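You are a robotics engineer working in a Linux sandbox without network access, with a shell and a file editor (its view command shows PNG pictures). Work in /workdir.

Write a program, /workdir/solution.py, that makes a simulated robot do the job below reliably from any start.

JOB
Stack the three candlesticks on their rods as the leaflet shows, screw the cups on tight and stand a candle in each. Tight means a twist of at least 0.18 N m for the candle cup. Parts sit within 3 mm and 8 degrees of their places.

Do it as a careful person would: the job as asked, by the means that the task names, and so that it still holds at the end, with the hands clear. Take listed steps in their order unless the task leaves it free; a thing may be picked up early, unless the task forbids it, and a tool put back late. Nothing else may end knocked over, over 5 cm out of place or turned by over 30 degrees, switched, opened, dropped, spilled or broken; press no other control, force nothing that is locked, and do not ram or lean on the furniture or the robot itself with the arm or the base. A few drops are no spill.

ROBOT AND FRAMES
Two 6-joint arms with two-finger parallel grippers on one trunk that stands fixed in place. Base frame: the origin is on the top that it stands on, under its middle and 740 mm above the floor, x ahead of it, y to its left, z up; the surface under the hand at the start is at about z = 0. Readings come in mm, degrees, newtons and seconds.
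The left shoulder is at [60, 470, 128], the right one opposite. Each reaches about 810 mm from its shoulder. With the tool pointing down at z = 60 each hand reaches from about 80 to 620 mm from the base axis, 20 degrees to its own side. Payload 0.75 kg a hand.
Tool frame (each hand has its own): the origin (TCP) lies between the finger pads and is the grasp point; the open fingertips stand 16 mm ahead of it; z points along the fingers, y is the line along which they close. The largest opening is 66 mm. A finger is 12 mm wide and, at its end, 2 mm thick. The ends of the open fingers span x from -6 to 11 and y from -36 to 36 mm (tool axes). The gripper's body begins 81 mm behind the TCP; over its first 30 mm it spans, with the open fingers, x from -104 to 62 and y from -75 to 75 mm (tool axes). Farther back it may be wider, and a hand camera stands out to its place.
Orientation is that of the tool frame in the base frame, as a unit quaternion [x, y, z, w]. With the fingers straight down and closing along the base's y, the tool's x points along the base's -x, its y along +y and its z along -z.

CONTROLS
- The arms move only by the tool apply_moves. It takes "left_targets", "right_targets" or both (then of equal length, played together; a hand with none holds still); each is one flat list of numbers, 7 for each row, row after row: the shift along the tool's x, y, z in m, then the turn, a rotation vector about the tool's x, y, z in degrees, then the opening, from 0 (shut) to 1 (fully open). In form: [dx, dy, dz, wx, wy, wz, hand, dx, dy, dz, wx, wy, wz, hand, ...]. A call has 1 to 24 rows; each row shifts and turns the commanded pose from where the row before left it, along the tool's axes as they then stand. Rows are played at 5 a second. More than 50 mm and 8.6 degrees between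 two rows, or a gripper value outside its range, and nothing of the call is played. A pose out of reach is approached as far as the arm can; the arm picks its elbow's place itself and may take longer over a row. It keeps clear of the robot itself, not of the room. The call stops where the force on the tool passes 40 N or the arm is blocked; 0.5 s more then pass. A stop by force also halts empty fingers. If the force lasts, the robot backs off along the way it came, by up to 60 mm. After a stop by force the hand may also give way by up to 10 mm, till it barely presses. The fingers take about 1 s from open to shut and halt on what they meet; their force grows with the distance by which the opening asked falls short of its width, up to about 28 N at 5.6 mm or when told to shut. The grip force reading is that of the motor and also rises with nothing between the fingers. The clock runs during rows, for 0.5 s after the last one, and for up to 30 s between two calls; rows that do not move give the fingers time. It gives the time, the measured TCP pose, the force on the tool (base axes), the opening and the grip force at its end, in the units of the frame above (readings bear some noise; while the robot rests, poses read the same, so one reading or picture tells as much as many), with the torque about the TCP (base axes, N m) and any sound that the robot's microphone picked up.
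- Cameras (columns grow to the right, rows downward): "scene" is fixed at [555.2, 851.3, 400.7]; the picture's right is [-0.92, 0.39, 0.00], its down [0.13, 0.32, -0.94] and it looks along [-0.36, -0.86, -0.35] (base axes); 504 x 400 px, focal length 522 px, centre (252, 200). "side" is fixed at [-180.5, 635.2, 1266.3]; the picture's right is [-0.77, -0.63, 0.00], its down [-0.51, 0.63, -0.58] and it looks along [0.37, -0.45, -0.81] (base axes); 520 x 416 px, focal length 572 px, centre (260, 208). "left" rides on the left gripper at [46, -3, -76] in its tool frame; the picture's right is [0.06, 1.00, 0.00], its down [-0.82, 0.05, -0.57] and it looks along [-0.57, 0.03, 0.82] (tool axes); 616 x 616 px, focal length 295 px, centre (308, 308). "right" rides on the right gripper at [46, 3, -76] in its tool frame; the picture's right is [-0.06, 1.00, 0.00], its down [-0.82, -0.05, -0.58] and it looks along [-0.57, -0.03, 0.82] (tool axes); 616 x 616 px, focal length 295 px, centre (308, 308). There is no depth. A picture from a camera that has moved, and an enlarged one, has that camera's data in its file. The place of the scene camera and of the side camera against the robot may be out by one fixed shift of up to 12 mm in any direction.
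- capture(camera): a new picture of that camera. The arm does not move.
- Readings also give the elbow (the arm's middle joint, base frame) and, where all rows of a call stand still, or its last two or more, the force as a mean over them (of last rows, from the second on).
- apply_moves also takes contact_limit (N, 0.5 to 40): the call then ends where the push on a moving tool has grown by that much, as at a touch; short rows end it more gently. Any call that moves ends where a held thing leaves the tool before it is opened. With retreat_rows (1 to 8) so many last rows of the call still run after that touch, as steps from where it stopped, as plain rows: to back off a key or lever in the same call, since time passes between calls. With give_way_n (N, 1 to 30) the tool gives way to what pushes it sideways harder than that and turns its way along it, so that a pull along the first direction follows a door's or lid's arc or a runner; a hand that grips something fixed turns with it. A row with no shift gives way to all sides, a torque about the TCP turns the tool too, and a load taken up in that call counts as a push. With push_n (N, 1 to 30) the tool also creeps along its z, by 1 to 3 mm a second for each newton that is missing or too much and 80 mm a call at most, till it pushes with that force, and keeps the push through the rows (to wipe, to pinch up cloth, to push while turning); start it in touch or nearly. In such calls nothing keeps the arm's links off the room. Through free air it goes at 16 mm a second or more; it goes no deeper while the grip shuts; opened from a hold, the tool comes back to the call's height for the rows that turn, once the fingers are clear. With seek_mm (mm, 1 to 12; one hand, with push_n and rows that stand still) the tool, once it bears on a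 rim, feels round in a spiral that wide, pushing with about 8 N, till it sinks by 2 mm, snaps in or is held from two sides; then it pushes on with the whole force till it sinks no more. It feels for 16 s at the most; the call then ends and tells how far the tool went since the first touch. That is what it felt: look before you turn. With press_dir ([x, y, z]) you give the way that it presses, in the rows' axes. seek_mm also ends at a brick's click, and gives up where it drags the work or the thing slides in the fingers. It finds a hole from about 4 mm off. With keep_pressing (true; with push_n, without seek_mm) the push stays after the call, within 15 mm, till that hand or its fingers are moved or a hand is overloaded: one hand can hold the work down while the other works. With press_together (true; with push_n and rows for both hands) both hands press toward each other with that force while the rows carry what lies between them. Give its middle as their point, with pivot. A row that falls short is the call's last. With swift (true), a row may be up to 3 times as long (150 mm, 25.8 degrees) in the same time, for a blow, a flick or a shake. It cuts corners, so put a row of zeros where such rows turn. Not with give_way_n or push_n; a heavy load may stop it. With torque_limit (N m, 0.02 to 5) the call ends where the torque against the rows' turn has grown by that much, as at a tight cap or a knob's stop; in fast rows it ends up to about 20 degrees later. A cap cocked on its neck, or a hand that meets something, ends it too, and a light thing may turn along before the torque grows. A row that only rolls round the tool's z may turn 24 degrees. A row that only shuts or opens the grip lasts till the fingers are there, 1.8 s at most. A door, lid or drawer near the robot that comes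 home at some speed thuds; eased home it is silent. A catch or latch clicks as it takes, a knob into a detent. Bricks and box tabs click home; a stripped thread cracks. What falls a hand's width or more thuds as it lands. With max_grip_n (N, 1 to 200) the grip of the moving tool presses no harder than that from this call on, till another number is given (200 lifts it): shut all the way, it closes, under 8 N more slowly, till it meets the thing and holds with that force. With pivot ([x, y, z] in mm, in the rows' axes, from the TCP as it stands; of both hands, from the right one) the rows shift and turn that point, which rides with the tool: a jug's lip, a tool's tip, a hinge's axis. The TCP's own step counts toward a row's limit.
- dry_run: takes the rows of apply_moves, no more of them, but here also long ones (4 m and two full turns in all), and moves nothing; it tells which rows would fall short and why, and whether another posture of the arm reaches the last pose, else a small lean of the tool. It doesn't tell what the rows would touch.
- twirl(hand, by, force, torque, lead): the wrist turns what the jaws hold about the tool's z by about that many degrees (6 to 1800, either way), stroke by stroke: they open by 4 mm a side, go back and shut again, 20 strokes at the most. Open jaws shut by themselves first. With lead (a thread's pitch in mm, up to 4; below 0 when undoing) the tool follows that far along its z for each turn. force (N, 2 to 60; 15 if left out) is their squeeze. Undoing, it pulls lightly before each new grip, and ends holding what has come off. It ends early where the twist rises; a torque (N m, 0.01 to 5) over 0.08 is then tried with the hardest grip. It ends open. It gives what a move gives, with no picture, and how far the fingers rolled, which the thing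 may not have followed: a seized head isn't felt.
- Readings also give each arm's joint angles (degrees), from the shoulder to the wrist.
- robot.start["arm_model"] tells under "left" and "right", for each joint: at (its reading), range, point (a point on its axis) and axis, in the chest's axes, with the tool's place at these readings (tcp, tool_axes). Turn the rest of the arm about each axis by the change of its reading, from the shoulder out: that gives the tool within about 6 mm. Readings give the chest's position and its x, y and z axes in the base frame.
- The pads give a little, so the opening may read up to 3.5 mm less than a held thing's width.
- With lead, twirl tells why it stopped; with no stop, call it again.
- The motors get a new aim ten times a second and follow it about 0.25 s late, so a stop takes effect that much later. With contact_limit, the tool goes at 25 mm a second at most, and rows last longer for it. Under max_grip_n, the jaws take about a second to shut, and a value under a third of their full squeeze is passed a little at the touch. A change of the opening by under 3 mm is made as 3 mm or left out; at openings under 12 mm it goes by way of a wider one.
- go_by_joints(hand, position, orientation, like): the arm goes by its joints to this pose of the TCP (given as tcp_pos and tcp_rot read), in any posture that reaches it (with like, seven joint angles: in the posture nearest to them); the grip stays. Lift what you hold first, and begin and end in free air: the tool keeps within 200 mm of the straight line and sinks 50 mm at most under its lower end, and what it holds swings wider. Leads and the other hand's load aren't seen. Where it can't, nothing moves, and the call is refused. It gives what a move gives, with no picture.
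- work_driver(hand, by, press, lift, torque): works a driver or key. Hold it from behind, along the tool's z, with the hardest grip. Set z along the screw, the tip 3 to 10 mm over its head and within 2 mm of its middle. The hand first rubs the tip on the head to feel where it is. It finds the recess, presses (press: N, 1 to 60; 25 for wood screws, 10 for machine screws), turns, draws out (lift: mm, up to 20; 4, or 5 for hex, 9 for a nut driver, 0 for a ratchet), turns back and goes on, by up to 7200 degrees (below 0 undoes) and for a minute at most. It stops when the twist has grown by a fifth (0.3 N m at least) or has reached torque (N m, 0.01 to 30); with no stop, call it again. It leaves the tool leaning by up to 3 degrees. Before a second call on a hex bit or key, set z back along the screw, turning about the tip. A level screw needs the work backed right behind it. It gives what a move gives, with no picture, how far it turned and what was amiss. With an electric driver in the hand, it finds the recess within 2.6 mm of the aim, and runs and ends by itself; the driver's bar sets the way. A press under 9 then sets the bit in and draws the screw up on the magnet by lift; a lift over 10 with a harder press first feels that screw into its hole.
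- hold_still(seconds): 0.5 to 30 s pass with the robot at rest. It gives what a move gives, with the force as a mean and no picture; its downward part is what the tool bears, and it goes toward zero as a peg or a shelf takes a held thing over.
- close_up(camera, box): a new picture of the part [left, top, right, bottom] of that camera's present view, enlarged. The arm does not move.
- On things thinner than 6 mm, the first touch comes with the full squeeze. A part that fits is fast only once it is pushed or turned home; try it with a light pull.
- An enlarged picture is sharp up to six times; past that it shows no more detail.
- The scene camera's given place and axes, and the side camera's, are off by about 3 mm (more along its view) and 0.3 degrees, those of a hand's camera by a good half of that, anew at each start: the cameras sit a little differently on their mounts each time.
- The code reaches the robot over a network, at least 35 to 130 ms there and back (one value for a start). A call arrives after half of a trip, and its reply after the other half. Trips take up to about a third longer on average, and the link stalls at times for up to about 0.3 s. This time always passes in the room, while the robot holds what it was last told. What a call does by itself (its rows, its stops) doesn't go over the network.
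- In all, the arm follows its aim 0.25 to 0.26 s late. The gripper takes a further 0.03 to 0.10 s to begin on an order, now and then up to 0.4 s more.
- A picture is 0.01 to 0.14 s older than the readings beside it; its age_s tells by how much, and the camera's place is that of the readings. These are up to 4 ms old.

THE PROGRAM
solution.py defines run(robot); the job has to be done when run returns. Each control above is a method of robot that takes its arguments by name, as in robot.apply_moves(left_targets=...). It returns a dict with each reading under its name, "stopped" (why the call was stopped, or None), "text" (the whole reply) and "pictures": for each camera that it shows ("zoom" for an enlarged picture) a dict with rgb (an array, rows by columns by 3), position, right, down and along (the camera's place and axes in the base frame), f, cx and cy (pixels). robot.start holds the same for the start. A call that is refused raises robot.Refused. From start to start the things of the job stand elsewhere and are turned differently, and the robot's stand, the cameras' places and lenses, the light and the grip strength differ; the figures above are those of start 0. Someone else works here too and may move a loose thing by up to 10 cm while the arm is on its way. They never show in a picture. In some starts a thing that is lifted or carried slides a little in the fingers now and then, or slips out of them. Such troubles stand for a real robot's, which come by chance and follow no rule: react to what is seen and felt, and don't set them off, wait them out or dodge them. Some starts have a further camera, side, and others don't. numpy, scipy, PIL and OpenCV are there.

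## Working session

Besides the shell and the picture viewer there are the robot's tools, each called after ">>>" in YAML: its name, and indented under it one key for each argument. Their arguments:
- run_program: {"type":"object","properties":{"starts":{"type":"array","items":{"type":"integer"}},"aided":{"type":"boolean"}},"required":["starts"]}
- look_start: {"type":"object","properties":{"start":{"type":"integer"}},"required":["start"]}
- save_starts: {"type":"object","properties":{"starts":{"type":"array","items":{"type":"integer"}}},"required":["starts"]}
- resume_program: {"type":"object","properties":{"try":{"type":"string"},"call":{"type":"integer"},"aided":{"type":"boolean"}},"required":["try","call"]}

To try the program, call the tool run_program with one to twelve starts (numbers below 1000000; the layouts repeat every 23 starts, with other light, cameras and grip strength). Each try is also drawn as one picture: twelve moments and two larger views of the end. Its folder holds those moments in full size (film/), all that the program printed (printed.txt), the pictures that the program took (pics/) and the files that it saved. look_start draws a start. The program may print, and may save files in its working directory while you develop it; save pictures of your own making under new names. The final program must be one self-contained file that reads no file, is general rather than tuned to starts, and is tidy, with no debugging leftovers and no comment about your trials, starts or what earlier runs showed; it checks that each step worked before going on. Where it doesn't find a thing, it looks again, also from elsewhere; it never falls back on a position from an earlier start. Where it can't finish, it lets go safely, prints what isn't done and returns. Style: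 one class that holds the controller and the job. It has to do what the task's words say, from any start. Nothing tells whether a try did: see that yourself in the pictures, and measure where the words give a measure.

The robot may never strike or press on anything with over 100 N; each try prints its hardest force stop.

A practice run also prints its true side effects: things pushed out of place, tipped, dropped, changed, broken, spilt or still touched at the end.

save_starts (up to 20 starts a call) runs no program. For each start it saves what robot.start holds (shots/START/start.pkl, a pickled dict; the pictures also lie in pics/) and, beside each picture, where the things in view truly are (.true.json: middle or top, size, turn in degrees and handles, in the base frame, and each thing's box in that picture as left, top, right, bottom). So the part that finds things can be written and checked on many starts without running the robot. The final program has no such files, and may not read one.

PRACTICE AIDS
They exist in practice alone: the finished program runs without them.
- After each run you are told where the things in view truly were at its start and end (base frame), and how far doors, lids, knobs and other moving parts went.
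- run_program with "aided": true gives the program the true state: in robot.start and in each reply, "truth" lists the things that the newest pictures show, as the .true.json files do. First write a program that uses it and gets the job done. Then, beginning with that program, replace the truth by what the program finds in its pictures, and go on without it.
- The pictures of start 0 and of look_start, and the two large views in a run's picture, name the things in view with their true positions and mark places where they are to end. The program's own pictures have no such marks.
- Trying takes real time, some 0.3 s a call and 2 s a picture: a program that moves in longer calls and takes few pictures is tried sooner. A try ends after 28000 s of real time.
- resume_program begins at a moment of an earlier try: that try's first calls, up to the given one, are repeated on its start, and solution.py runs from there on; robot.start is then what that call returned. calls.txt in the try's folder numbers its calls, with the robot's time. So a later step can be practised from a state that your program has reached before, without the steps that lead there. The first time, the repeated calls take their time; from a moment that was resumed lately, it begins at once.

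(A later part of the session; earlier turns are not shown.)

>>> run_program:
  starts: [120,126,132,134,135,136,137,150,152,153]

```text
start 120: the program ran to its end; ended at 1850 s after 1146 calls; force stops 0; side effects: none; picture: runs/037_start120/film.png
truly, at the start (base frame, mm): candlestick plank middle [315.0, -15.0, 97.0], turned -90.0 degrees; bell foot middle [280.0, -475.0, 19.0], turned 38.0 degrees; large bead middle [480.0, -94.0, 25.0], turned 141.0 degrees; turned disc middle [218.0, -151.0, 15.0], turned -7.0 degrees; drip plate middle [468.0, -240.0, 14.0], turned 12.0 degrees; dinner candle middle [301.0, -222.0, 52.0], turned -131.0 degrees; bell foot middle [194.0, 56.0, 21.0], turned -137.0 degrees; turned spool middle [379.0, -476.0, 23.0], turned -150.0 degrees; large bead middle [438.0, 493.0, 16.0], turned -3.0 degrees; turned disc middle [259.0, 389.0, 15.0], turned 103.0 degrees; small bead middle [228.0, 316.0, 20.0], turned 116.0 degrees; drip plate middle [443.0, 42.0, 14.0], turned 36.0 degrees; dinner candle middle [238.0, -248.0, 52.0], turned 15.0 degrees; bell foot middle [173.0, 250.0, 21.0], turned 116.0 degrees; large bead middle [457.0, 368.0, 25.0], turned 46.0 degrees; turned disc middle [178.0, 411.0, 15.0], turned -176.0 degrees
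truly, at the end (base frame, mm): candlestick plank middle [314.0, -24.0, 97.0], turned -133.0 degrees; bell foot middle [246.0, -97.0, 53.0], turned 109.0 degrees; large bead middle [246.0, -97.0, 81.0], turned 118.0 degrees; turned disc middle [314.0, -24.0, 137.0], turned 39.0 degrees; drip plate middle [246.0, -97.0, 114.0], turned -25.0 degrees; dinner candle middle [314.0, -24.0, 235.0], turned -109.0 degrees; bell foot middle [315.0, -24.0, 53.0], turned 86.0 degrees; turned spool middle [314.0, -25.0, 82.0], turned -106.0 degrees; large bead middle [315.0, -25.0, 115.0], turned -106.0 degrees; turned disc middle [383.0, 49.0, 103.0], turned 59.0 degrees; small bead middle [314.0, -25.0, 153.0], turned -6.0 degrees; drip plate middle [383.0, 48.0, 114.0], turned 27.0 degrees; dinner candle middle [246.0, -97.0, 180.0], turned 52.0 degrees; bell foot middle [383.0, 48.0, 53.0], turned 117.0 degrees; large bead middle [383.0, 49.0, 81.0], turned -49.0 degrees; turned disc middle [246.0, -97.0, 103.0], turned 154.0 degrees
Setback: a rod was not where it had been.

start 126: the program ran to its end; ended at 1592 s after 1035 calls; force stops 0; side effects: none; picture: runs/037_start126/film.png
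truly, at the start (base frame, mm): candlestick plank middle [238.0, -87.0, 97.0], turned -42.0 degrees; bell foot middle [286.0, -290.0, 21.0], turned 80.0 degrees; large bead middle [492.0, -375.0, 25.0], turned -69.0 degrees; turned disc middle [196.0, -373.0, 15.0], turned 95.0 degrees; drip plate middle [432.0, -226.0, 14.0], turned 71.0 degrees; dinner candle middle [437.0, -457.0, 52.0], turned 36.0 degrees; bell foot middle [255.0, 98.0, 21.0], turned 108.0 degrees; turned spool middle [409.0, -358.0, 26.0], turned 177.0 degrees; large bead middle [493.0, 349.0, 25.0], turned -56.0 degrees; turned disc middle [161.0, 233.0, 12.0], turned -123.0 degrees; small bead middle [372.0, 354.0, 20.0], turned 124.0 degrees; drip plate middle [482.0, 210.0, 14.0], turned 82.0 degrees; dinner candle middle [158.0, -303.0, 43.0], turned -62.0 degrees; bell foot middle [155.0, 108.0, 18.0], turned -84.0 degrees; large bead middle [250.0, 370.0, 25.0], turned -79.0 degrees; turned disc middle [185.0, 361.0, 15.0], turned -112.0 degrees
truly, at the end (base frame, mm): candlestick plank middle [264.0, -92.0, 97.0], turned -46.0 degrees; bell foot middle [333.0, -164.0, 53.0], turned 96.0 degrees; large bead middle [333.0, -164.0, 81.0], turned 67.0 degrees; turned disc middle [333.0, -164.0, 103.0], turned 28.0 degrees; drip plate middle [264.0, -93.0, 169.0], turned 46.0 degrees; dinner candle middle [333.0, -165.0, 180.0], turned 96.0 degrees; bell foot middle [265.0, -92.0, 53.0], turned 54.0 degrees; turned spool middle [264.0, -92.0, 82.0], turned -156.0 degrees; large bead middle [264.0, -92.0, 115.0], turned -57.0 degrees; turned disc middle [195.0, -20.0, 103.0], turned -78.0 degrees; small bead middle [264.0, -93.0, 153.0], turned 77.0 degrees; drip plate middle [195.0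, -20.0, 114.0], turned -99.0 degrees; dinner candle middle [195.0, -20.0, 180.0], turned -32.0 degrees; bell foot middle [195.0, -20.0, 53.0], turned -57.0 degrees; large bead middle [195.0, -20.0, 81.0], turned 175.0 degrees; turned disc middle [264.0, -92.0, 137.0], turned 72.0 degrees

start 132: the program ran to its end; ended at 1415 s after 984 calls; force stops 0; side effects: none; picture: runs/037_start132/film.png
truly, at the start (base frame, mm): candlestick plank middle [315.0, -65.0, 97.0], turned -90.0 degrees; bell foot middle [156.0, -362.0, 18.0], turned -91.0 degrees; large bead middle [466.0, -111.0, 25.0], turned 163.0 degrees; turned disc middle [263.0, -396.0, 15.0], turned -179.0 degrees; drip plate middle [438.0, -250.0, 14.0], turned 171.0 degrees; dinner candle middle [435.0, -363.0, 52.0], turned 81.0 degrees; bell foot middle [191.0, -43.0, 21.0], turned -149.0 degrees; turned spool middle [420.0, -487.0, 26.0], turned 153.0 degrees; large bead middle [400.0, 182.0, 25.0], turned -25.0 degrees; turned disc middle [402.0, 109.0, 15.0], turned -95.0 degrees; small bead middle [245.0, 194.0, 20.0], turned -178.0 degrees; drip plate middle [162.0, 187.0, 12.0], turned 96.0 degrees; dinner candle middle [477.0, -437.0, 52.0], turned 75.0 degrees; bell foot middle [173.0, -179.0, 21.0], turned 158.0 degrees; large bead middle [228.0, 134.0, 25.0], turned 75.0 degrees; turned disc middle [527.0, 207.0, 13.0], turned 10.0 degrees
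truly, at the end (base frame, mm): candlestick plank middle [320.0, -65.0, 97.0], turned -90.0 degrees; bell foot middle [320.0, -164.0, 53.0], turned 172.0 degrees; large bead middle [320.0, -165.0, 81.0], turned 102.0 degrees; turned disc middle [320.0, -165.0, 103.0], turned -37.0 degrees; drip plate middle [320.0, -165.0, 114.0], turned -167.0 degrees; dinner candle middle [319.0, 35.0, 180.0], turned 110.0 degrees; bell foot middle [319.0, 36.0, 53.0], turned 160.0 degrees; turned spool middle [320.0, -65.0, 82.0], turned 99.0 degrees; large bead middle [319.0, -65.0, 115.0], turned -2.0 degrees; turned disc middle [319.0, -65.0, 137.0], turned -35.0 degrees; small bead middle [319.0, -65.0, 153.0], turned -73.0 degrees; drip plate middle [320.0, -65.0, 169.0], turned 180.0 degrees; dinner candle middle [319.0, -165.0, 180.0], turned 112.0 degrees; bell foot middle [319.0, -65.0, 53.0], turned 126.0 degrees; large bead middle [319.0, 35.0, 81.0], turned 119.0 degrees; turned disc middle [319.0, 35.0, 103.0], turned -67.0 degrees
Setback: a foot was not where it had been.

start 134: the program ran to its end; ended at 1526 s after 997 calls; force stops 0; side effects: none; picture: runs/037_start134/film.png
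truly, at the start (base frame, mm): candlestick plank middle [314.0, -68.0, 97.0], turned -90.0 degrees; bell foot middle [205.0, -381.0, 21.0], turned -30.0 degrees; large bead middle [426.0, -113.0, 25.0], turned -77.0 degrees; turned disc middle [201.0, -169.0, 15.0], turned -49.0 degrees; drip plate middle [475.0, -24.0, 14.0], turned -129.0 degrees; dinner candle middle [255.0, -489.0, 52.0], turned -30.0 degrees; bell foot middle [347.0, 124.0, 21.0], turned 7.0 degrees; turned spool middle [391.0, -504.0, 26.0], turned -36.0 degrees; large bead middle [462.0, 244.0, 25.0], turned 176.0 degrees; turned disc middle [306.0, 219.0, 15.0], turned 81.0 degrees; small bead middle [364.0, 400.0, 11.0], turned -45.0 degrees; drip plate middle [214.0, 141.0, 14.0], turned -167.0 degrees; dinner candle middle [389.0, -313.0, 52.0], turned 168.0 degrees; bell foot middle [236.0, 363.0, 21.0], turned 137.0 degrees; large bead middle [224.0, 290.0, 25.0], turned -1.0 degrees; turned disc middle [487.0, 347.0, 15.0], turned 79.0 degrees
truly, at the end (base frame, mm): candlestick plank middle [317.0, -65.0, 97.0], turned -92.0 degrees; bell foot middle [313.0, -165.0, 53.0], turned 116.0 degrees; large bead middle [313.0, -164.0, 81.0], turned -51.0 degrees; turned disc middle [313.0, -165.0, 103.0], turned -57.0 degrees; drip plate middle [314.0, -164.0, 114.0], turned -123.0 degrees; dinner candle middle [313.0, -164.0, 180.0], turned 127.0 degrees; bell foot middle [317.0, -65.0, 53.0], turned 28.0 degrees; turned spool middle [317.0, -64.0, 82.0], turned 81.0 degrees; large bead middle [317.0, -64.0, 115.0], turned 128.0 degrees; turned disc middle [317.0, -65.0, 137.0], turned 64.0 degrees; small bead middle [316.0, -64.0, 153.0], turned -47.0 degrees; drip plate middle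 [320.0, 35.0, 114.0], turned -147.0 degrees; dinner candle middle [320.0, 35.0, 180.0], turned 92.0 degrees; bell foot middle [320.0, 35.0, 53.0], turned 160.0 degrees; large bead middle [320.0, 35.0, 81.0], turned -64.0 degrees; turned disc middle [320.0, 35.0, 103.0], turned 49.0 degrees

start 135: the program ran to its end; ended at 2650 s after 1710 calls; force stops 1, the hardest at 45 N; side effects: none; picture: runs/037_start135/film.png
truly, at the start (base frame, mm): candlestick plank middle [315.0, -15.0, 97.0], turned -90.0 degrees; bell foot middle [209.0, -138.0, 21.0], turned 39.0 degrees; large bead middle [458.0, -350.0, 25.0], turned -21.0 degrees; turned disc middle [205.0, -301.0, 15.0], turned -157.0 degrees; drip plate middle [298.0, -326.0, 14.0], turned -64.0 degrees; dinner candle middle [121.0, -359.0, 11.0], turned -107.0 degrees; bell foot middle [297.0, 442.0, 19.0], turned -158.0 degrees; turned spool middle [492.0, -56.0, 26.0], turned -13.0 degrees; large bead middle [333.0, 170.0, 25.0], turned 173.0 degrees; turned disc middle [514.0, 297.0, 15.0], turned -110.0 degrees; small bead middle [203.0, 382.0, 20.0], turned 16.0 degrees; drip plate middle [460.0, 210.0, 14.0], turned -177.0 degrees; dinner candle middle [291.0, -221.0, 52.0], turned 108.0 degrees; bell foot middle [177.0, 198.0, 21.0], turned 99.0 degrees; large bead middle [126.0, 11.0, 18.0], turned 108.0 degrees; turned disc middle [223.0, 303.0, 15.0], turned -96.0 degrees
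truly, at the end (base frame, mm): candlestick plank middle [314.0, -28.0, 97.0], turned -125.0 degrees; bell foot middle [257.0, -109.0, 53.0], turned 92.0 degrees; large bead middle [314.0, -28.0, 115.0], turned -23.0 degrees; turned disc middle [256.0, -109.0, 103.0], turned 147.0 degrees; drip plate middle [314.0, -28.0, 169.0], turned -102.0 degrees; dinner candle middle [314.0, -28.0, 235.0], turned -158.0 degrees; bell foot middle [372.0, 53.0, 53.0], turned 52.0 degrees; turned spool middle [315.0, -28.0, 82.0], turned -39.0 degrees; large bead middle [372.0, 53.0, 81.0], turned 173.0 degrees; turned disc middle [314.0, -28.0, 137.0], turned -163.0 degrees; small bead middle [314.0, -28.0, 153.0], turned 8.0 degrees; drip plate middle [372.0, 54.0, 114.0], turned 94.0 degrees; dinner candle middle [256.0, -109.0, 180.0], turned 138.0 degrees; bell foot middle [314.0, -28.0, 53.0], turned 96.0 degrees; large bead middle [256.0, -109.0, 81.0], turned -168.0 degrees; turned disc middle [372.0, 54.0, 103.0], turned 160.0 degrees
Setback: a small bead was not where it had been.
Setback: a plate slipped out of the left hand.
Setback: a rod was not where it had been.
Setback: a candle slipped out of the right hand.
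Setback: there is no way to come at a candle.
Setback: the right hand met something.
Setback: there is no way to come at a candle.
Setback: a candle was not where it had been.
Setback: there is no way to come at a candle.
Setback: a candle slipped out of the right hand.
Setback: the fingers missed a candle.

start 136: the program ran to its end; ended at 1659 s after 1102 calls; force stops 0; side effects: none; picture: runs/037_start136/film.png
truly, at the start (base frame, mm): candlestick plank middle [315.0, -65.0, 97.0], turned -90.0 degrees; bell foot middle [177.0, -353.0, 21.0], turned -149.0 degrees; large bead middle [365.0, -531.0, 17.0], turned -7.0 degrees; turned disc middle [305.0, -280.0, 15.0], turned -69.0 degrees; drip plate middle [459.0, -25.0, 14.0], turned 165.0 degrees; dinner candle middle [155.0, -202.0, 43.0], turned -147.0 degrees; bell foot middle [219.0, 172.0, 21.0], turned 25.0 degrees; turned spool middle [274.0, -492.0, 26.0], turned 90.0 degrees; large bead middle [303.0, 193.0, 25.0], turned 24.0 degrees; turned disc middle [478.0, 288.0, 15.0], turned -149.0 degrees; small bead middle [320.0, 380.0, 20.0], turned 110.0 degrees; drip plate middle [432.0, 381.0, 14.0], turned -19.0 degrees; dinner candle middle [299.0, -412.0, 52.0], turned -61.0 degrees; bell foot middle [173.0, 57.0, 21.0], turned -71.0 degrees; large bead middle [204.0, -105.0, 25.0], turned 84.0 degrees; turned disc middle [455.0, 222.0, 15.0], turned 91.0 degrees
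truly, at the end (base frame, mm): candlestick plank middle [315.0, -65.0, 97.0], turned -91.0 degrees; bell foot middle [312.0, -165.0, 53.0], turned -8.0 degrees; large bead middle [315.0, -65.0, 115.0], turned 124.0 degrees; turned disc middle [313.0, -165.0, 103.0], turned -72.0 degrees; drip plate middle [313.0, -165.0, 114.0], turned 175.0 degrees; dinner candle middle [315.0, -66.0, 235.0], turned -162.0 degrees; bell foot middle [318.0, 34.0, 53.0], turned -25.0 degrees; turned spool middle [315.0, -66.0, 82.0], turned 44.0 degrees; large bead middle [317.0, 34.0, 81.0], turned 29.0 degrees; turned disc middle [315.0, -66.0, 137.0], turned -169.0 degrees; small bead middle [315.0, -66.0, 153.0], turned 63.0 degrees; drip plate middle [315.0, -66.0, 169.0], turned -69.0 degrees; dinner candle middle [312.0, -166.0, 180.0], turned -1.0 degrees; bell foot middle [315.0, -65.0, 53.0], turned -164.0 degrees; large bead middle [312.0, -165.0, 81.0], turned 45.0 degrees; turned disc middle [317.0, 35.0, 103.0], turned 134.0 degrees
Setback: a candle is out of reach.
Setback: a candle is out of reach.
Setback: a candle was not where it had been.

start 137: the program ran to its end; ended at 1520 s after 1032 calls; force stops 0; side effects: none; picture: runs/037_start137/film.png
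truly, at the start (base frame, mm): candlestick plank middle [315.0, -15.0, 97.0], turned -90.0 degrees; bell foot middle [201.0, -106.0, 21.0], turned -16.0 degrees; large bead middle [190.0, 6.0, 25.0], turned -125.0 degrees; turned disc middle [448.0, -175.0, 15.0], turned 34.0 degrees; drip plate middle [460.0, -412.0, 14.0], turned -120.0 degrees; dinner candle middle [258.0, -223.0, 52.0], turned -124.0 degrees; bell foot middle [156.0, 112.0, 18.0], turned 108.0 degrees; turned spool middle [336.0, -442.0, 26.0], turned -39.0 degrees; large bead middle [476.0, 392.0, 25.0], turned 109.0 degrees; turned disc middle [414.0, 32.0, 15.0], turned 99.0 degrees; small bead middle [476.0, 158.0, 20.0], turned 51.0 degrees; drip plate middle [522.0, 272.0, 14.0], turned -60.0 degrees; dinner candle middle [397.0, -347.0, 52.0], turned 128.0 degrees; bell foot middle [181.0, 230.0, 21.0], turned -124.0 degrees; large bead middle [180.0, 337.0, 25.0], turned -114.0 degrees; turned disc middle [207.0, 408.0, 15.0], turned 66.0 degrees
truly, at the end (base frame, mm): candlestick plank middle [305.0, -31.0, 97.0], turned -87.0 degrees; bell foot middle [311.0, -130.0, 53.0], turned -16.0 degrees; large bead middle [311.0, -131.0, 81.0], turned 153.0 degrees; turned disc middle [311.0, -131.0, 103.0], turned 160.0 degrees; drip plate middle [311.0, -131.0, 114.0], turned -176.0 degrees; dinner candle middle [299.0, 68.0, 180.0], turned -133.0 degrees; bell foot middle [305.0, -32.0, 53.0], turned -114.0 degrees; turned spool middle [305.0, -31.0, 82.0], turned -78.0 degrees; large bead middle [299.0, 68.0, 81.0], turned 95.0 degrees; turned disc middle [299.0, 68.0, 103.0], turned 174.0 degrees; small bead middle [305.0, -31.0, 153.0], turned -12.0 degrees; drip plate middle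 [305.0, -31.0, 169.0], turned -94.0 degrees; dinner candle middle [305.0, -31.0, 235.0], turned 135.0 degrees; bell foot middle [299.0, 68.0, 53.0], turned -121.0 degrees; large bead middle [305.0, -31.0, 115.0], turned 110.0 degrees; turned disc middle [305.0, -31.0, 137.0], turned 148.0 degrees
Setback: a plate slipped out of the left hand.

start 150: the program ran to its end; ended at 1624 s after 1041 calls; force stops 0; side effects: none; picture: runs/037_start150/film.png
truly, at the start (base frame, mm): candlestick plank middle [275.0, -34.0, 96.0], turned -1.0 degrees; bell foot middle [211.0, -513.0, 21.0], turned -58.0 degrees; large bead middle [505.0, -337.0, 25.0], turned 19.0 degrees; turned disc middle [175.0, -257.0, 15.0], turned 81.0 degrees; drip plate middle [184.0, -154.0, 14.0], turned 42.0 degrees; dinner candle middle [458.0, -433.0, 52.0], turned -137.0 degrees; bell foot middle [359.0, 137.0, 21.0], turned 37.0 degrees; turned spool middle [340.0, -383.0, 26.0], turned 44.0 degrees; large bead middle [227.0, 78.0, 25.0], turned -115.0 degrees; turned disc middle [466.0, 339.0, 15.0], turned 41.0 degrees; small bead middle [486.0, 40.0, 20.0], turned 170.0 degrees; drip plate middle [332.0, 397.0, 12.0], turned 21.0 degrees; dinner candle middle [248.0, -340.0, 52.0], turned -27.0 degrees; bell foot middle [235.0, 391.0, 20.0], turned -163.0 degrees; large bead middle [156.0, 360.0, 25.0], turned -144.0 degrees; turned disc middle [427.0, 230.0, 15.0], turned 151.0 degrees
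truly, at the end (base frame, mm): candlestick plank middle [276.0, -39.0, 96.0], turned -3.0 degrees; bell foot middle [376.0, -44.0, 53.0], turned -105.0 degrees; large bead middle [376.0, -45.0, 81.0], turned -166.0 degrees; turned disc middle [376.0, -44.0, 103.0], turned 118.0 degrees; drip plate middle [375.0, -45.0, 114.0], turned 95.0 degrees; dinner candle middle [176.0, -33.0, 178.0], turned -32.0 degrees; bell foot middle [177.0, -33.0, 51.0], turned -70.0 degrees; turned spool middle [276.0, -38.0, 81.0], turned 157.0 degrees; large bead middle [276.0, -38.0, 114.0], turned -109.0 degrees; turned disc middle [177.0, -33.0, 101.0], turned -27.0 degrees; small bead middle [275.0, -38.0, 152.0], turned 143.0 degrees; drip plate middle [177.0, -33.0, 112.0], turned -76.0 degrees; dinner candle middle [275.0, -39.0, 234.0], turned 25.0 degrees; bell foot middle [276.0, -38.0, 52.0], turned -4.0 degrees; large bead middle [177.0, -33.0, 79.0], turned -130.0 degrees; turned disc middle [276.0, -39.0, 136.0], turned 82.0 degrees
Setback: a spool was not where it had been.

start 152: the program ran to its end; ended at 1709 s after 1133 calls; force stops 0; side effects: none; picture: runs/037_start152/film.png
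truly, at the start (base frame, mm): candlestick plank middle [315.0, -15.0, 97.0], turned -90.0 degrees; bell foot middle [321.0, -212.0, 21.0], turned -81.0 degrees; large bead middle [177.0, -35.0, 25.0], turned 31.0 degrees; turned disc middle [166.0, -311.0, 14.0], turned -75.0 degrees; drip plate middle [433.0, -74.0, 14.0], turned 117.0 degrees; dinner candle middle [469.0, -270.0, 52.0], turned 141.0 degrees; bell foot middle [223.0, 61.0, 21.0], turned 177.0 degrees; turned spool middle [465.0, -419.0, 26.0], turned -119.0 degrees; large bead middle [341.0, 422.0, 25.0], turned -142.0 degrees; turned disc middle [504.0, 268.0, 15.0], turned -31.0 degrees; small bead middle [221.0, 390.0, 20.0], turned -4.0 degrees; drip plate middle [321.0, 197.0, 14.0], turned 5.0 degrees; dinner candle middle [225.0, -520.0, 11.0], turned 0.0 degrees; bell foot middle [370.0, 331.0, 21.0], turned -93.0 degrees; large bead middle [252.0, 556.0, 16.0], turned 75.0 degrees; turned disc middle [155.0, 310.0, 11.0], turned -114.0 degrees
truly, at the end (base frame, mm): candlestick plank middle [311.0, -30.0, 97.0], turned -118.0 degrees; bell foot middle [264.0, -118.0, 53.0], turned -130.0 degrees; large bead middle [264.0, -118.0, 81.0], turned -44.0 degrees; turned disc middle [264.0, -118.0, 103.0], turned 116.0 degrees; drip plate middle [264.0, -118.0, 114.0], turned 44.0 degrees; dinner candle middle [357.0, 59.0, 180.0], turned -174.0 degrees; bell foot middle [311.0, -30.0, 53.0], turned 133.0 degrees; turned spool middle [311.0, -29.0, 82.0], turned -98.0 degrees; large bead middle [311.0, -30.0, 115.0], turned 172.0 degrees; turned disc middle [358.0, 58.0, 103.0], turned -76.0 degrees; small bead middle [311.0, -30.0, 153.0], turned 154.0 degrees; drip plate middle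 [311.0, -30.0, 169.0], turned -53.0 degrees; dinner candle middle [311.0, -30.0, 235.0], turned 170.0 degrees; bell foot middle [358.0, 58.0, 53.0], turned -134.0 degrees; large bead middle [358.0, 58.0, 81.0], turned -69.0 degrees; turned disc middle [311.0, -30.0, 137.0], turned 1.0 degrees
Setback: a cup was not where it had been.
Setback: a rod was not where it had been.

start 153: the program ran to its end; ended at 2559 s after 1632 calls; force stops 17, the hardest at 50 N; side effects: none; picture: runs/037_start153/film.png
truly, at the start (base frame, mm): candlestick plank middle [318.0, 7.0, 97.0], turned -173.0 degrees; bell foot middle [483.0, -145.0, 21.0], turned 71.0 degrees; large bead middle [198.0, -385.0, 25.0], turned 1.0 degrees; turned disc middle [190.0, -242.0, 15.0], turned 79.0 degrees; drip plate middle [455.0, -379.0, 14.0], turned 160.0 degrees; dinner candle middle [493.0, -227.0, 52.0], turned 132.0 degrees; bell foot middle [324.0, 246.0, 21.0], turned -7.0 degrees; turned spool middle [270.0, -151.0, 26.0], turned -100.0 degrees; large bead middle [397.0, 416.0, 25.0], turned 125.0 degrees; turned disc middle [185.0, 132.0, 15.0], turned 31.0 degrees; small bead middle [184.0, 449.0, 11.0], turned 172.0 degrees; drip plate middle [496.0, 324.0, 14.0], turned -45.0 degrees; dinner candle middle [116.0, -150.0, 11.0], turned -89.0 degrees; bell foot middle [312.0, 399.0, 21.0], turned -169.0 degrees; large bead middle [491.0, 236.0, 25.0], turned 65.0 degrees; turned disc middle [160.0, 228.0, 12.0], turned -82.0 degrees
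truly, at the end (base frame, mm): candlestick plank middle [313.0, -26.0, 97.0], turned 122.0 degrees; bell foot middle [260.0, 59.0, 53.0], turned 141.0 degrees; large bead middle [260.0, 59.0, 81.0], turned 168.0 degrees; turned disc middle [260.0, 59.0, 103.0], turned 35.0 degrees; drip plate middle [260.0, 59.0, 114.0], turned 117.0 degrees; dinner candle middle [366.0, -111.0, 180.0], turned 147.0 degrees; bell foot middle [366.0, -111.0, 53.0], turned -22.0 degrees; turned spool middle [313.0, -26.0, 82.0], turned -128.0 degrees; large bead middle [366.0, -111.0, 81.0], turned 8.0 degrees; turned disc middle [313.0, -26.0, 137.0], turned -3.0 degrees; small bead middle [313.0, -26.0, 153.0], turned 124.0 degrees; drip plate middle [313.0, -26.0, 169.0], turned -150.0 degrees; dinner candle middle [260.0, 59.0, 180.0], turned 162.0 degrees; bell foot middle [313.0, -26.0, 53.0], turned 41.0 degrees; large bead middle [313.0, -26.0, 115.0], turned -3.0 degrees; turned disc middle [366.0, -111.0, 103.0], turned 149.0 degrees
Setback: the left hand met something.
Setback: the left hand met something.
Setback: the left hand met something.
Setback: the left hand met something.
Setback: the left hand met something.
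Setback: the left hand met something.
Setback: a small bead was not where it had been.
Setback: a rod was not where it had been.
Setback: the right arm is blocked.
Setback: the right arm is blocked.
Setback: the right arm is blocked.
Setback: the right arm is blocked.
Setback: a rod was not where it had been.
Setback: a cup is out of reach.
Setback: a cup is out of reach.
```

```bash
cd /workdir; python3 tmp/drift.py runs/037_start*; for r in 120 135 152; do echo == $r; awk '/lined.*202/{c=1} /MOVE/{c=0} c' runs/037_start$r/log.txt | cut -c1-130| sed 's/  */ /g' | grep -v "STOP\|load"; done
```

```text
start120 right [314.1 -24.4] r=513 z=202 S(-0,-1) (-0,0) (0,-0) (1,-0) (-1,-0) T(-1,0)
start120 right [245.6 -97.8] r=416 z=147 S(1,0) (-0,-0) (0,0) (0,0) (-0,-0) (-0,-0) T(1,-1)
start120 left [384.6  50.8] r=530 z=147 S(-2,-0) (4,1) (0,0) (-1,-0) (-1,-0) (-0,-0) T(-1,0)
start126 right [257.1 -95.8] r=423 z=202 S(0,-0) (0,0) (-0,0) (0,0) (-1,-0) T(-0,0)
start126 left [187.8 -22.4] r=509 z=147 S(-2,1) (0,0) (0,0) (0,-0) (1,1) T(0,-0)
start126 right [ 327.2 -168.9] r=403 z=147 S(0,0) (0,-0) (0,0) (0,0) (-0,-0) T(-0,0)
start132 right [ 317.4 -163.2] r=400 z=147 S(0,-0) (1,-0) (0,0) (0,0) (-0,-0) T(1,-1)
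start132 right [318.9 -61.3] r=484 z=202 S(-1,-0) (0,0) (0,0) (0,-0) (-0,-0) T(-0,0)
start132 left [318.4  39.2] r=502 z=147 S(1,-1) (0,0) (-0,-0) (0,-0) (-0,0) T(-0,0)
start134 right [317.9 -66.9] r=479 z=202 S(-4,0) (2,0) (4,-1) (0,0) (-0,-0) T(-1,1)
start134 right [ 313.9 -166.2] r=396 z=147 S(0,0) (0,-0) (-1,-0) (0,0) (0,-1) (-0,-0) T(0,-0)
start134 left [322.6  35.7] r=508 z=147 S(-2,-2) (3,1) (1,1) (-0,-0) (-1,0) T(-0,-0)
start135 left [313.9  73.7] r=471 z=147 S(1,0) (1,-0) (0,1) (0,-0) (-1,0) T(1,0)
start135 right [ 306.3 -127.9] r=422 z=147 S(0,-0) (3,-1) (0,-0) (1,-0) (-0,-0) T(-0,0)
start135 right [313.1 -26. ] r=511 z=202 S(-1,0) (0,-0) (-0,0) (0,-0) (-1,-0) T(-0,-0)
start136 right [319.6 -65.2] r=481 z=202 S(-1,0) (0,0) (-1,0) (0,0) (1,-1) T(-1,0)
start136 right [ 317.9 -165.2] r=399 z=147 S(-0,0) (0,-0) (1,0) (-0,-0) (-0,-0) T(-1,1)
start136 left [321.1  35.9] r=507 z=147 S(1,-0) (0,0) (-1,0) (-0,0) (-1,-0) T(0,0)
start137 left [300.5  74.7] r=463 z=147 S(0,-1) (0,-0) (-0,-0) (-0,-0) (-1,0) T(0,-0)
start137 right [ 315.3 -126.3] r=428 z=147 S(0,1) (0,0) (-0,-0) (-0,0) (0,-0) T(-0,0)
start137 right [306.9 -25.9] r=508 z=202 S(-2,0) (0,0) (-0,0) (-1,0) (-1,-0) T(-1,0)
start150 right [281.2 -35.7] r=487 z=202 S(-2,0) (0,-0) (1,0) (-0,-0) (-0,-0) T(-0,0)
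start150 right [380.7 -44.1] r=533 z=147 S(-2,-1) (0,0) (1,0) (-1,0) (0,0) T(-0,-0)
start150 left [181.5 -28.2] r=513 z=147 S(-3,1) (6,-2) (1,-1) (-2,-0) (0,1) T(-1,-0)
start152 left [318.   70.6] r=475 z=147 S(0,-0) (0,0) (0,0) (0,-0) (-0,0) T(0,0)
start152 right [ 312.1 -131.3] r=422 z=147 S(1,0) (0,0) (0,-0) (1,-0) (-0,-0) T(0,0)
start152 right [316.1 -30.7] r=508 z=202 S(-3,1) (1,-0) (2,0) (-1,-0) (0,-0) T(-1,-0)
start153 left [306.2  25. ] r=509 z=202 S(-1,-2) (1,-0) (1,0) (0,0) (-0,-0) T(-1,0)
start153 right [381.7 -41.1] r=536 z=147 
start153 right [ 369.5 -112.4] r=473 z=147 S(-0,0) (0,-0) (0,-0) (0,-0) (0,-0) T(-0,0)
start153 left [265.8  59.4] r=459 z=147 S(0,-0) (1,0) (-0,-0) (0,0) (0,0) T(0,-0)
== 120
414 lined [313. -25. 202.] off [ 0.3 -0.3 4.6]
422 lower 116.08 sunk 117.36 off [ -0.3 0.2 -117.4] F [0.6 0.9 5.7]
425 inspect spool OK sc 0.41 col 0.87 at [313.7 -24.3 82.4] d [0.6 0.7 0.4] tilt 0.5
680 lined [314.1 -24.4 202. ] off [-0.2 -0. 3.5]
683 twist to 166 0.08 T 0.03 gap 30.20 moved [-1.8 -1.5 0.3]
684 inspect cup OK sc 0.36 col 0.87 at [312.1 -24.3 196.6] d [ 0. 0.1 -0. ] tilt 0.6
687 twist to -162 T 0.00 gap 56.30 moved [0.3 0.7 1.7]
688 inspect cup OK sc 0.40 col 0.80 at [314.6 -24.7 195.7] d [ 0.6 -0.4 -0.8] tilt 0.0
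695 twist to 166 0.08 T 0.05 gap 30.20 moved [-0.2 0.1 -1. ]
698 twist to -162 T -0.01 gap 56.30 moved [ 1.6 1.1 -0.5]
699 inspect cup OK sc 0.41 col 0.83 at [314.3 -25. 194.6] d [-0.4 -0.3 -1.1] tilt 0.0
709 twist to 166 0.08 T 0.04 gap 30.20 moved [-0.2 0.4 -2. ]
712 twist to -162 T -0.05 gap 56.30 moved [-0.1 0.4 -0.1]
713 inspect cup OK sc 0.39 col 0.81 at [314.4 -25. 193.4] d [ 0.2 0. -1.2] tilt 0.0
723 twist to 166 0.08 T 0.06 gap 30.40 moved [-0.2 1.3 -2.2]
726 twist to -163 T -0.04 gap 56.30 moved [1.8 0.6 1.3]
727 inspect cup OK sc 0.42 col 0.85 at [315. -24.1 192.3] d [ 0.6 0.8 -1.2] tilt 0.0
736 twist to 136 0.08 T -0.21 gap 30.40 moved [-0.6 0.3 -2.6]
742 twist to -29 T -0.01 gap 56.30 moved [-0.1 -0.1 0.7]
743 inspect cup OK sc 0.43 col 0.78 at [314.8 -24.7 191.4] d [-0.1 -0.6 -0.9] tilt 0.0
749 twist to -6 0.26 T -0.30 gap 30.40 moved [ 0.6 -0.8 -0.5]
750 twist to -2 1.00 T 0.31 gap 30.20 moved [-0.1 -0.1 -0. ]
757 inspect cup OK sc 0.44 col 0.91 at [314. -25.5 190.2] d [-0.8 -0.8 -0.8] tilt 0.5
== 135
445 lined [308.2 -24.3 202. ] off [-1.2 -0.9 1.4]
451 lower 115.60 sunk 115.88 off [ 0.1 -0.5 -115.9] F [0.1 2.4 5. ]
454 inspect spool OK sc 0.42 col 0.84 at [309.2 -24.1 82.7] d [0.9 0.2 0.7] tilt 0.4
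1104 lined [313.1 -26. 202. ] off [-0.1 -0. 2.5]
1107 twist to 166 0.08 T -0.01 gap 31.40 moved [-0. -1.6 -0.7]
1108 inspect cup OK sc 0.40 col 0.88 at [312.7 -26.9 196. ] d [-0.1 -0. -0.1] tilt 0.4
1111 twist to -163 T -0.03 gap 56.10 moved [ 0.5 -0.2 0.6]
1112 inspect cup OK sc 0.43 col 0.86 at [312.2 -26.9 196. ] d [-1. -1. 0.] tilt 0.0
1119 twist to 165 0.08 T 0.10 gap 30.40 moved [-0.2 1. -3. ]
1122 twist to -163 T -0.05 gap 55.40 moved [0.4 0.1 3.5]
1123 inspect cup OK sc 0.43 col 0.86 at [312.6 -26.7 194.9] d [ 0.4 0.3 -1.1] tilt 0.0
1130 twist to 165 0.08 T 0.03 gap 30.40 moved [-0.4 0.1 -2.1]
1133 twist to -163 T -0.02 gap 55.40 moved [ 0.4 0. -0.4]
1134 inspect cup OK sc 0.43 col 0.84 at [312.4 -26.6 193.9] d [-0.2 0.1 -1. ] tilt 0.0
1144 twist to 165 0.08 T 0.06 gap 30.40 moved [-0.4 0.3 -2.3]
1147 twist to -163 T -0.06 gap 55.40 moved [0.6 0.3 3.8]
1148 inspect cup OK sc 0.44 col 0.88 at [312.5 -26.5 192.4] d [ 0.1 0. -1.5] tilt 0.0
1156 twist to 156 0.08 T -0.21 gap 30.70 moved [-0.2 -0.2 -2.3]
1162 twist to -28 T 0.00 gap 55.40 moved [-0. -0.8 -0.8]
1163 inspect cup OK sc 0.46 col 0.88 at [312.3 -27.1 191.4] d [-0.2 -0.6 -1. ] tilt 0.0
1171 twist to -13 0.26 T -0.26 gap 30.40 moved [ 0.4 0.3 -0.4]
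1172 twist to -9 1.00 T 0.36 gap 30.40 moved [ 0. 0. -0.]
1179 inspect cup OK sc 0.45 col 0.88 at [312.2 -27.3 191.2] d [-0.1 -0.2 0.2] tilt 0.3
== 152
408 lined [314.9 -30.1 202. ] off [-0.3 -0. 5.4]
415 lower 110.86 sunk 110.56 off [ -0.4 0.3 -110.6] F [1.6 2.9 5.4]
418 inspect spool OK sc 0.39 col 0.86 at [314.5 -29.3 82.6] d [-0.4 0.8 0.6] tilt 0.3
865 lined [316.1 -30.7 202. ] off [-0.3 0.2 2.4]
868 twist to 166 0.08 T 0.05 gap 30.60 moved [-2.4 -1.5 0.4]
869 inspect cup OK sc 0.36 col 0.85 at [313.4 -31.9 196.6] d [-0.1 -0.2 -0.3] tilt 0.7
872 twist to -163 T -0.09 gap 55.80 moved [0.1 0.1 2.6]
873 inspect cup OK sc 0.41 col 0.81 at [313.6 -33. 195.9] d [-2.5 -2.3 -0.6] tilt 0.0
882 twist to 166 0.08 T 0.12 gap 30.60 moved [ 0.3 0.5 -2. ]
885 twist to -163 T 0.01 gap 56.40 moved [0.8 0.2 0.7]
886 inspect cup OK sc 0.40 col 0.79 at [314.1 -32.5 194.9] d [ 0.5 0.5 -1. ] tilt 0.0
893 twist to 165 0.08 T 0.07 gap 30.30 moved [ 0.3 1.3 -1.8]
896 twist to -163 T 0.00 gap 56.40 moved [ 0.6 -0.1 1.1]
897 inspect cup OK sc 0.39 col 0.79 at [314.6 -30.9 193.4] d [ 0.5 1.6 -1.5] tilt 0.0
907 twist to 166 0.08 T 0.09 gap 30.30 moved [ 0.1 0. -0.8]
910 twist to -163 T 0.01 gap 56.40 moved [ 0.3 0.1 -0.6]
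911 inspect cup OK sc 0.41 col 0.80 at [314.4 -31.9 192.7] d [-0.1 -1. -0.8] tilt 0.0
920 twist to 118 0.08 T -0.24 gap 30.30 moved [-0.9 0.9 -1.9]
926 twist to -28 T -0.01 gap 56.40 moved [ 0.3 -0.5 -0.8]
927 inspect cup OK sc 0.42 col 0.76 at [314.6 -31.8 191.5] d [ 0.2 0.2 -1.2] tilt 0.0
935 twist to -16 0.26 T -0.08 gap 30.60 moved [ 0.3 -0. -0.1]
936 twist to -12 1.00 T 0.44 gap 30.60 moved [0.1 0. 0. ]
943 inspect cup OK sc 0.44 col 0.90 at [314. -32.9 191.1] d [-0.7 -1.1 0.1] tilt 0.5
```

```bash
cd /workdir; wc -l src/*; ls runs | tail -20
```

```text
  274 src/10_head.py
   62 src/20_model.py
  113 src/25_motion.py
  313 src/30_vision.py
  131 src/40_survey.py
  128 src/45_map.py
  247 src/50_plan.py
  147 src/55_find.py
  412 src/60_handle.py
   92 src/70_job.py
    5 src/90_run.py
 1924 total
034_start119
034_start122
034_start124
034_start125
034_start127
034_start129
034_start130
034_start131
035_start129
036_start130
037_start120
037_start126
037_start132
037_start134
037_start135
037_start136
037_start137
037_start150
037_start152
037_start153
```

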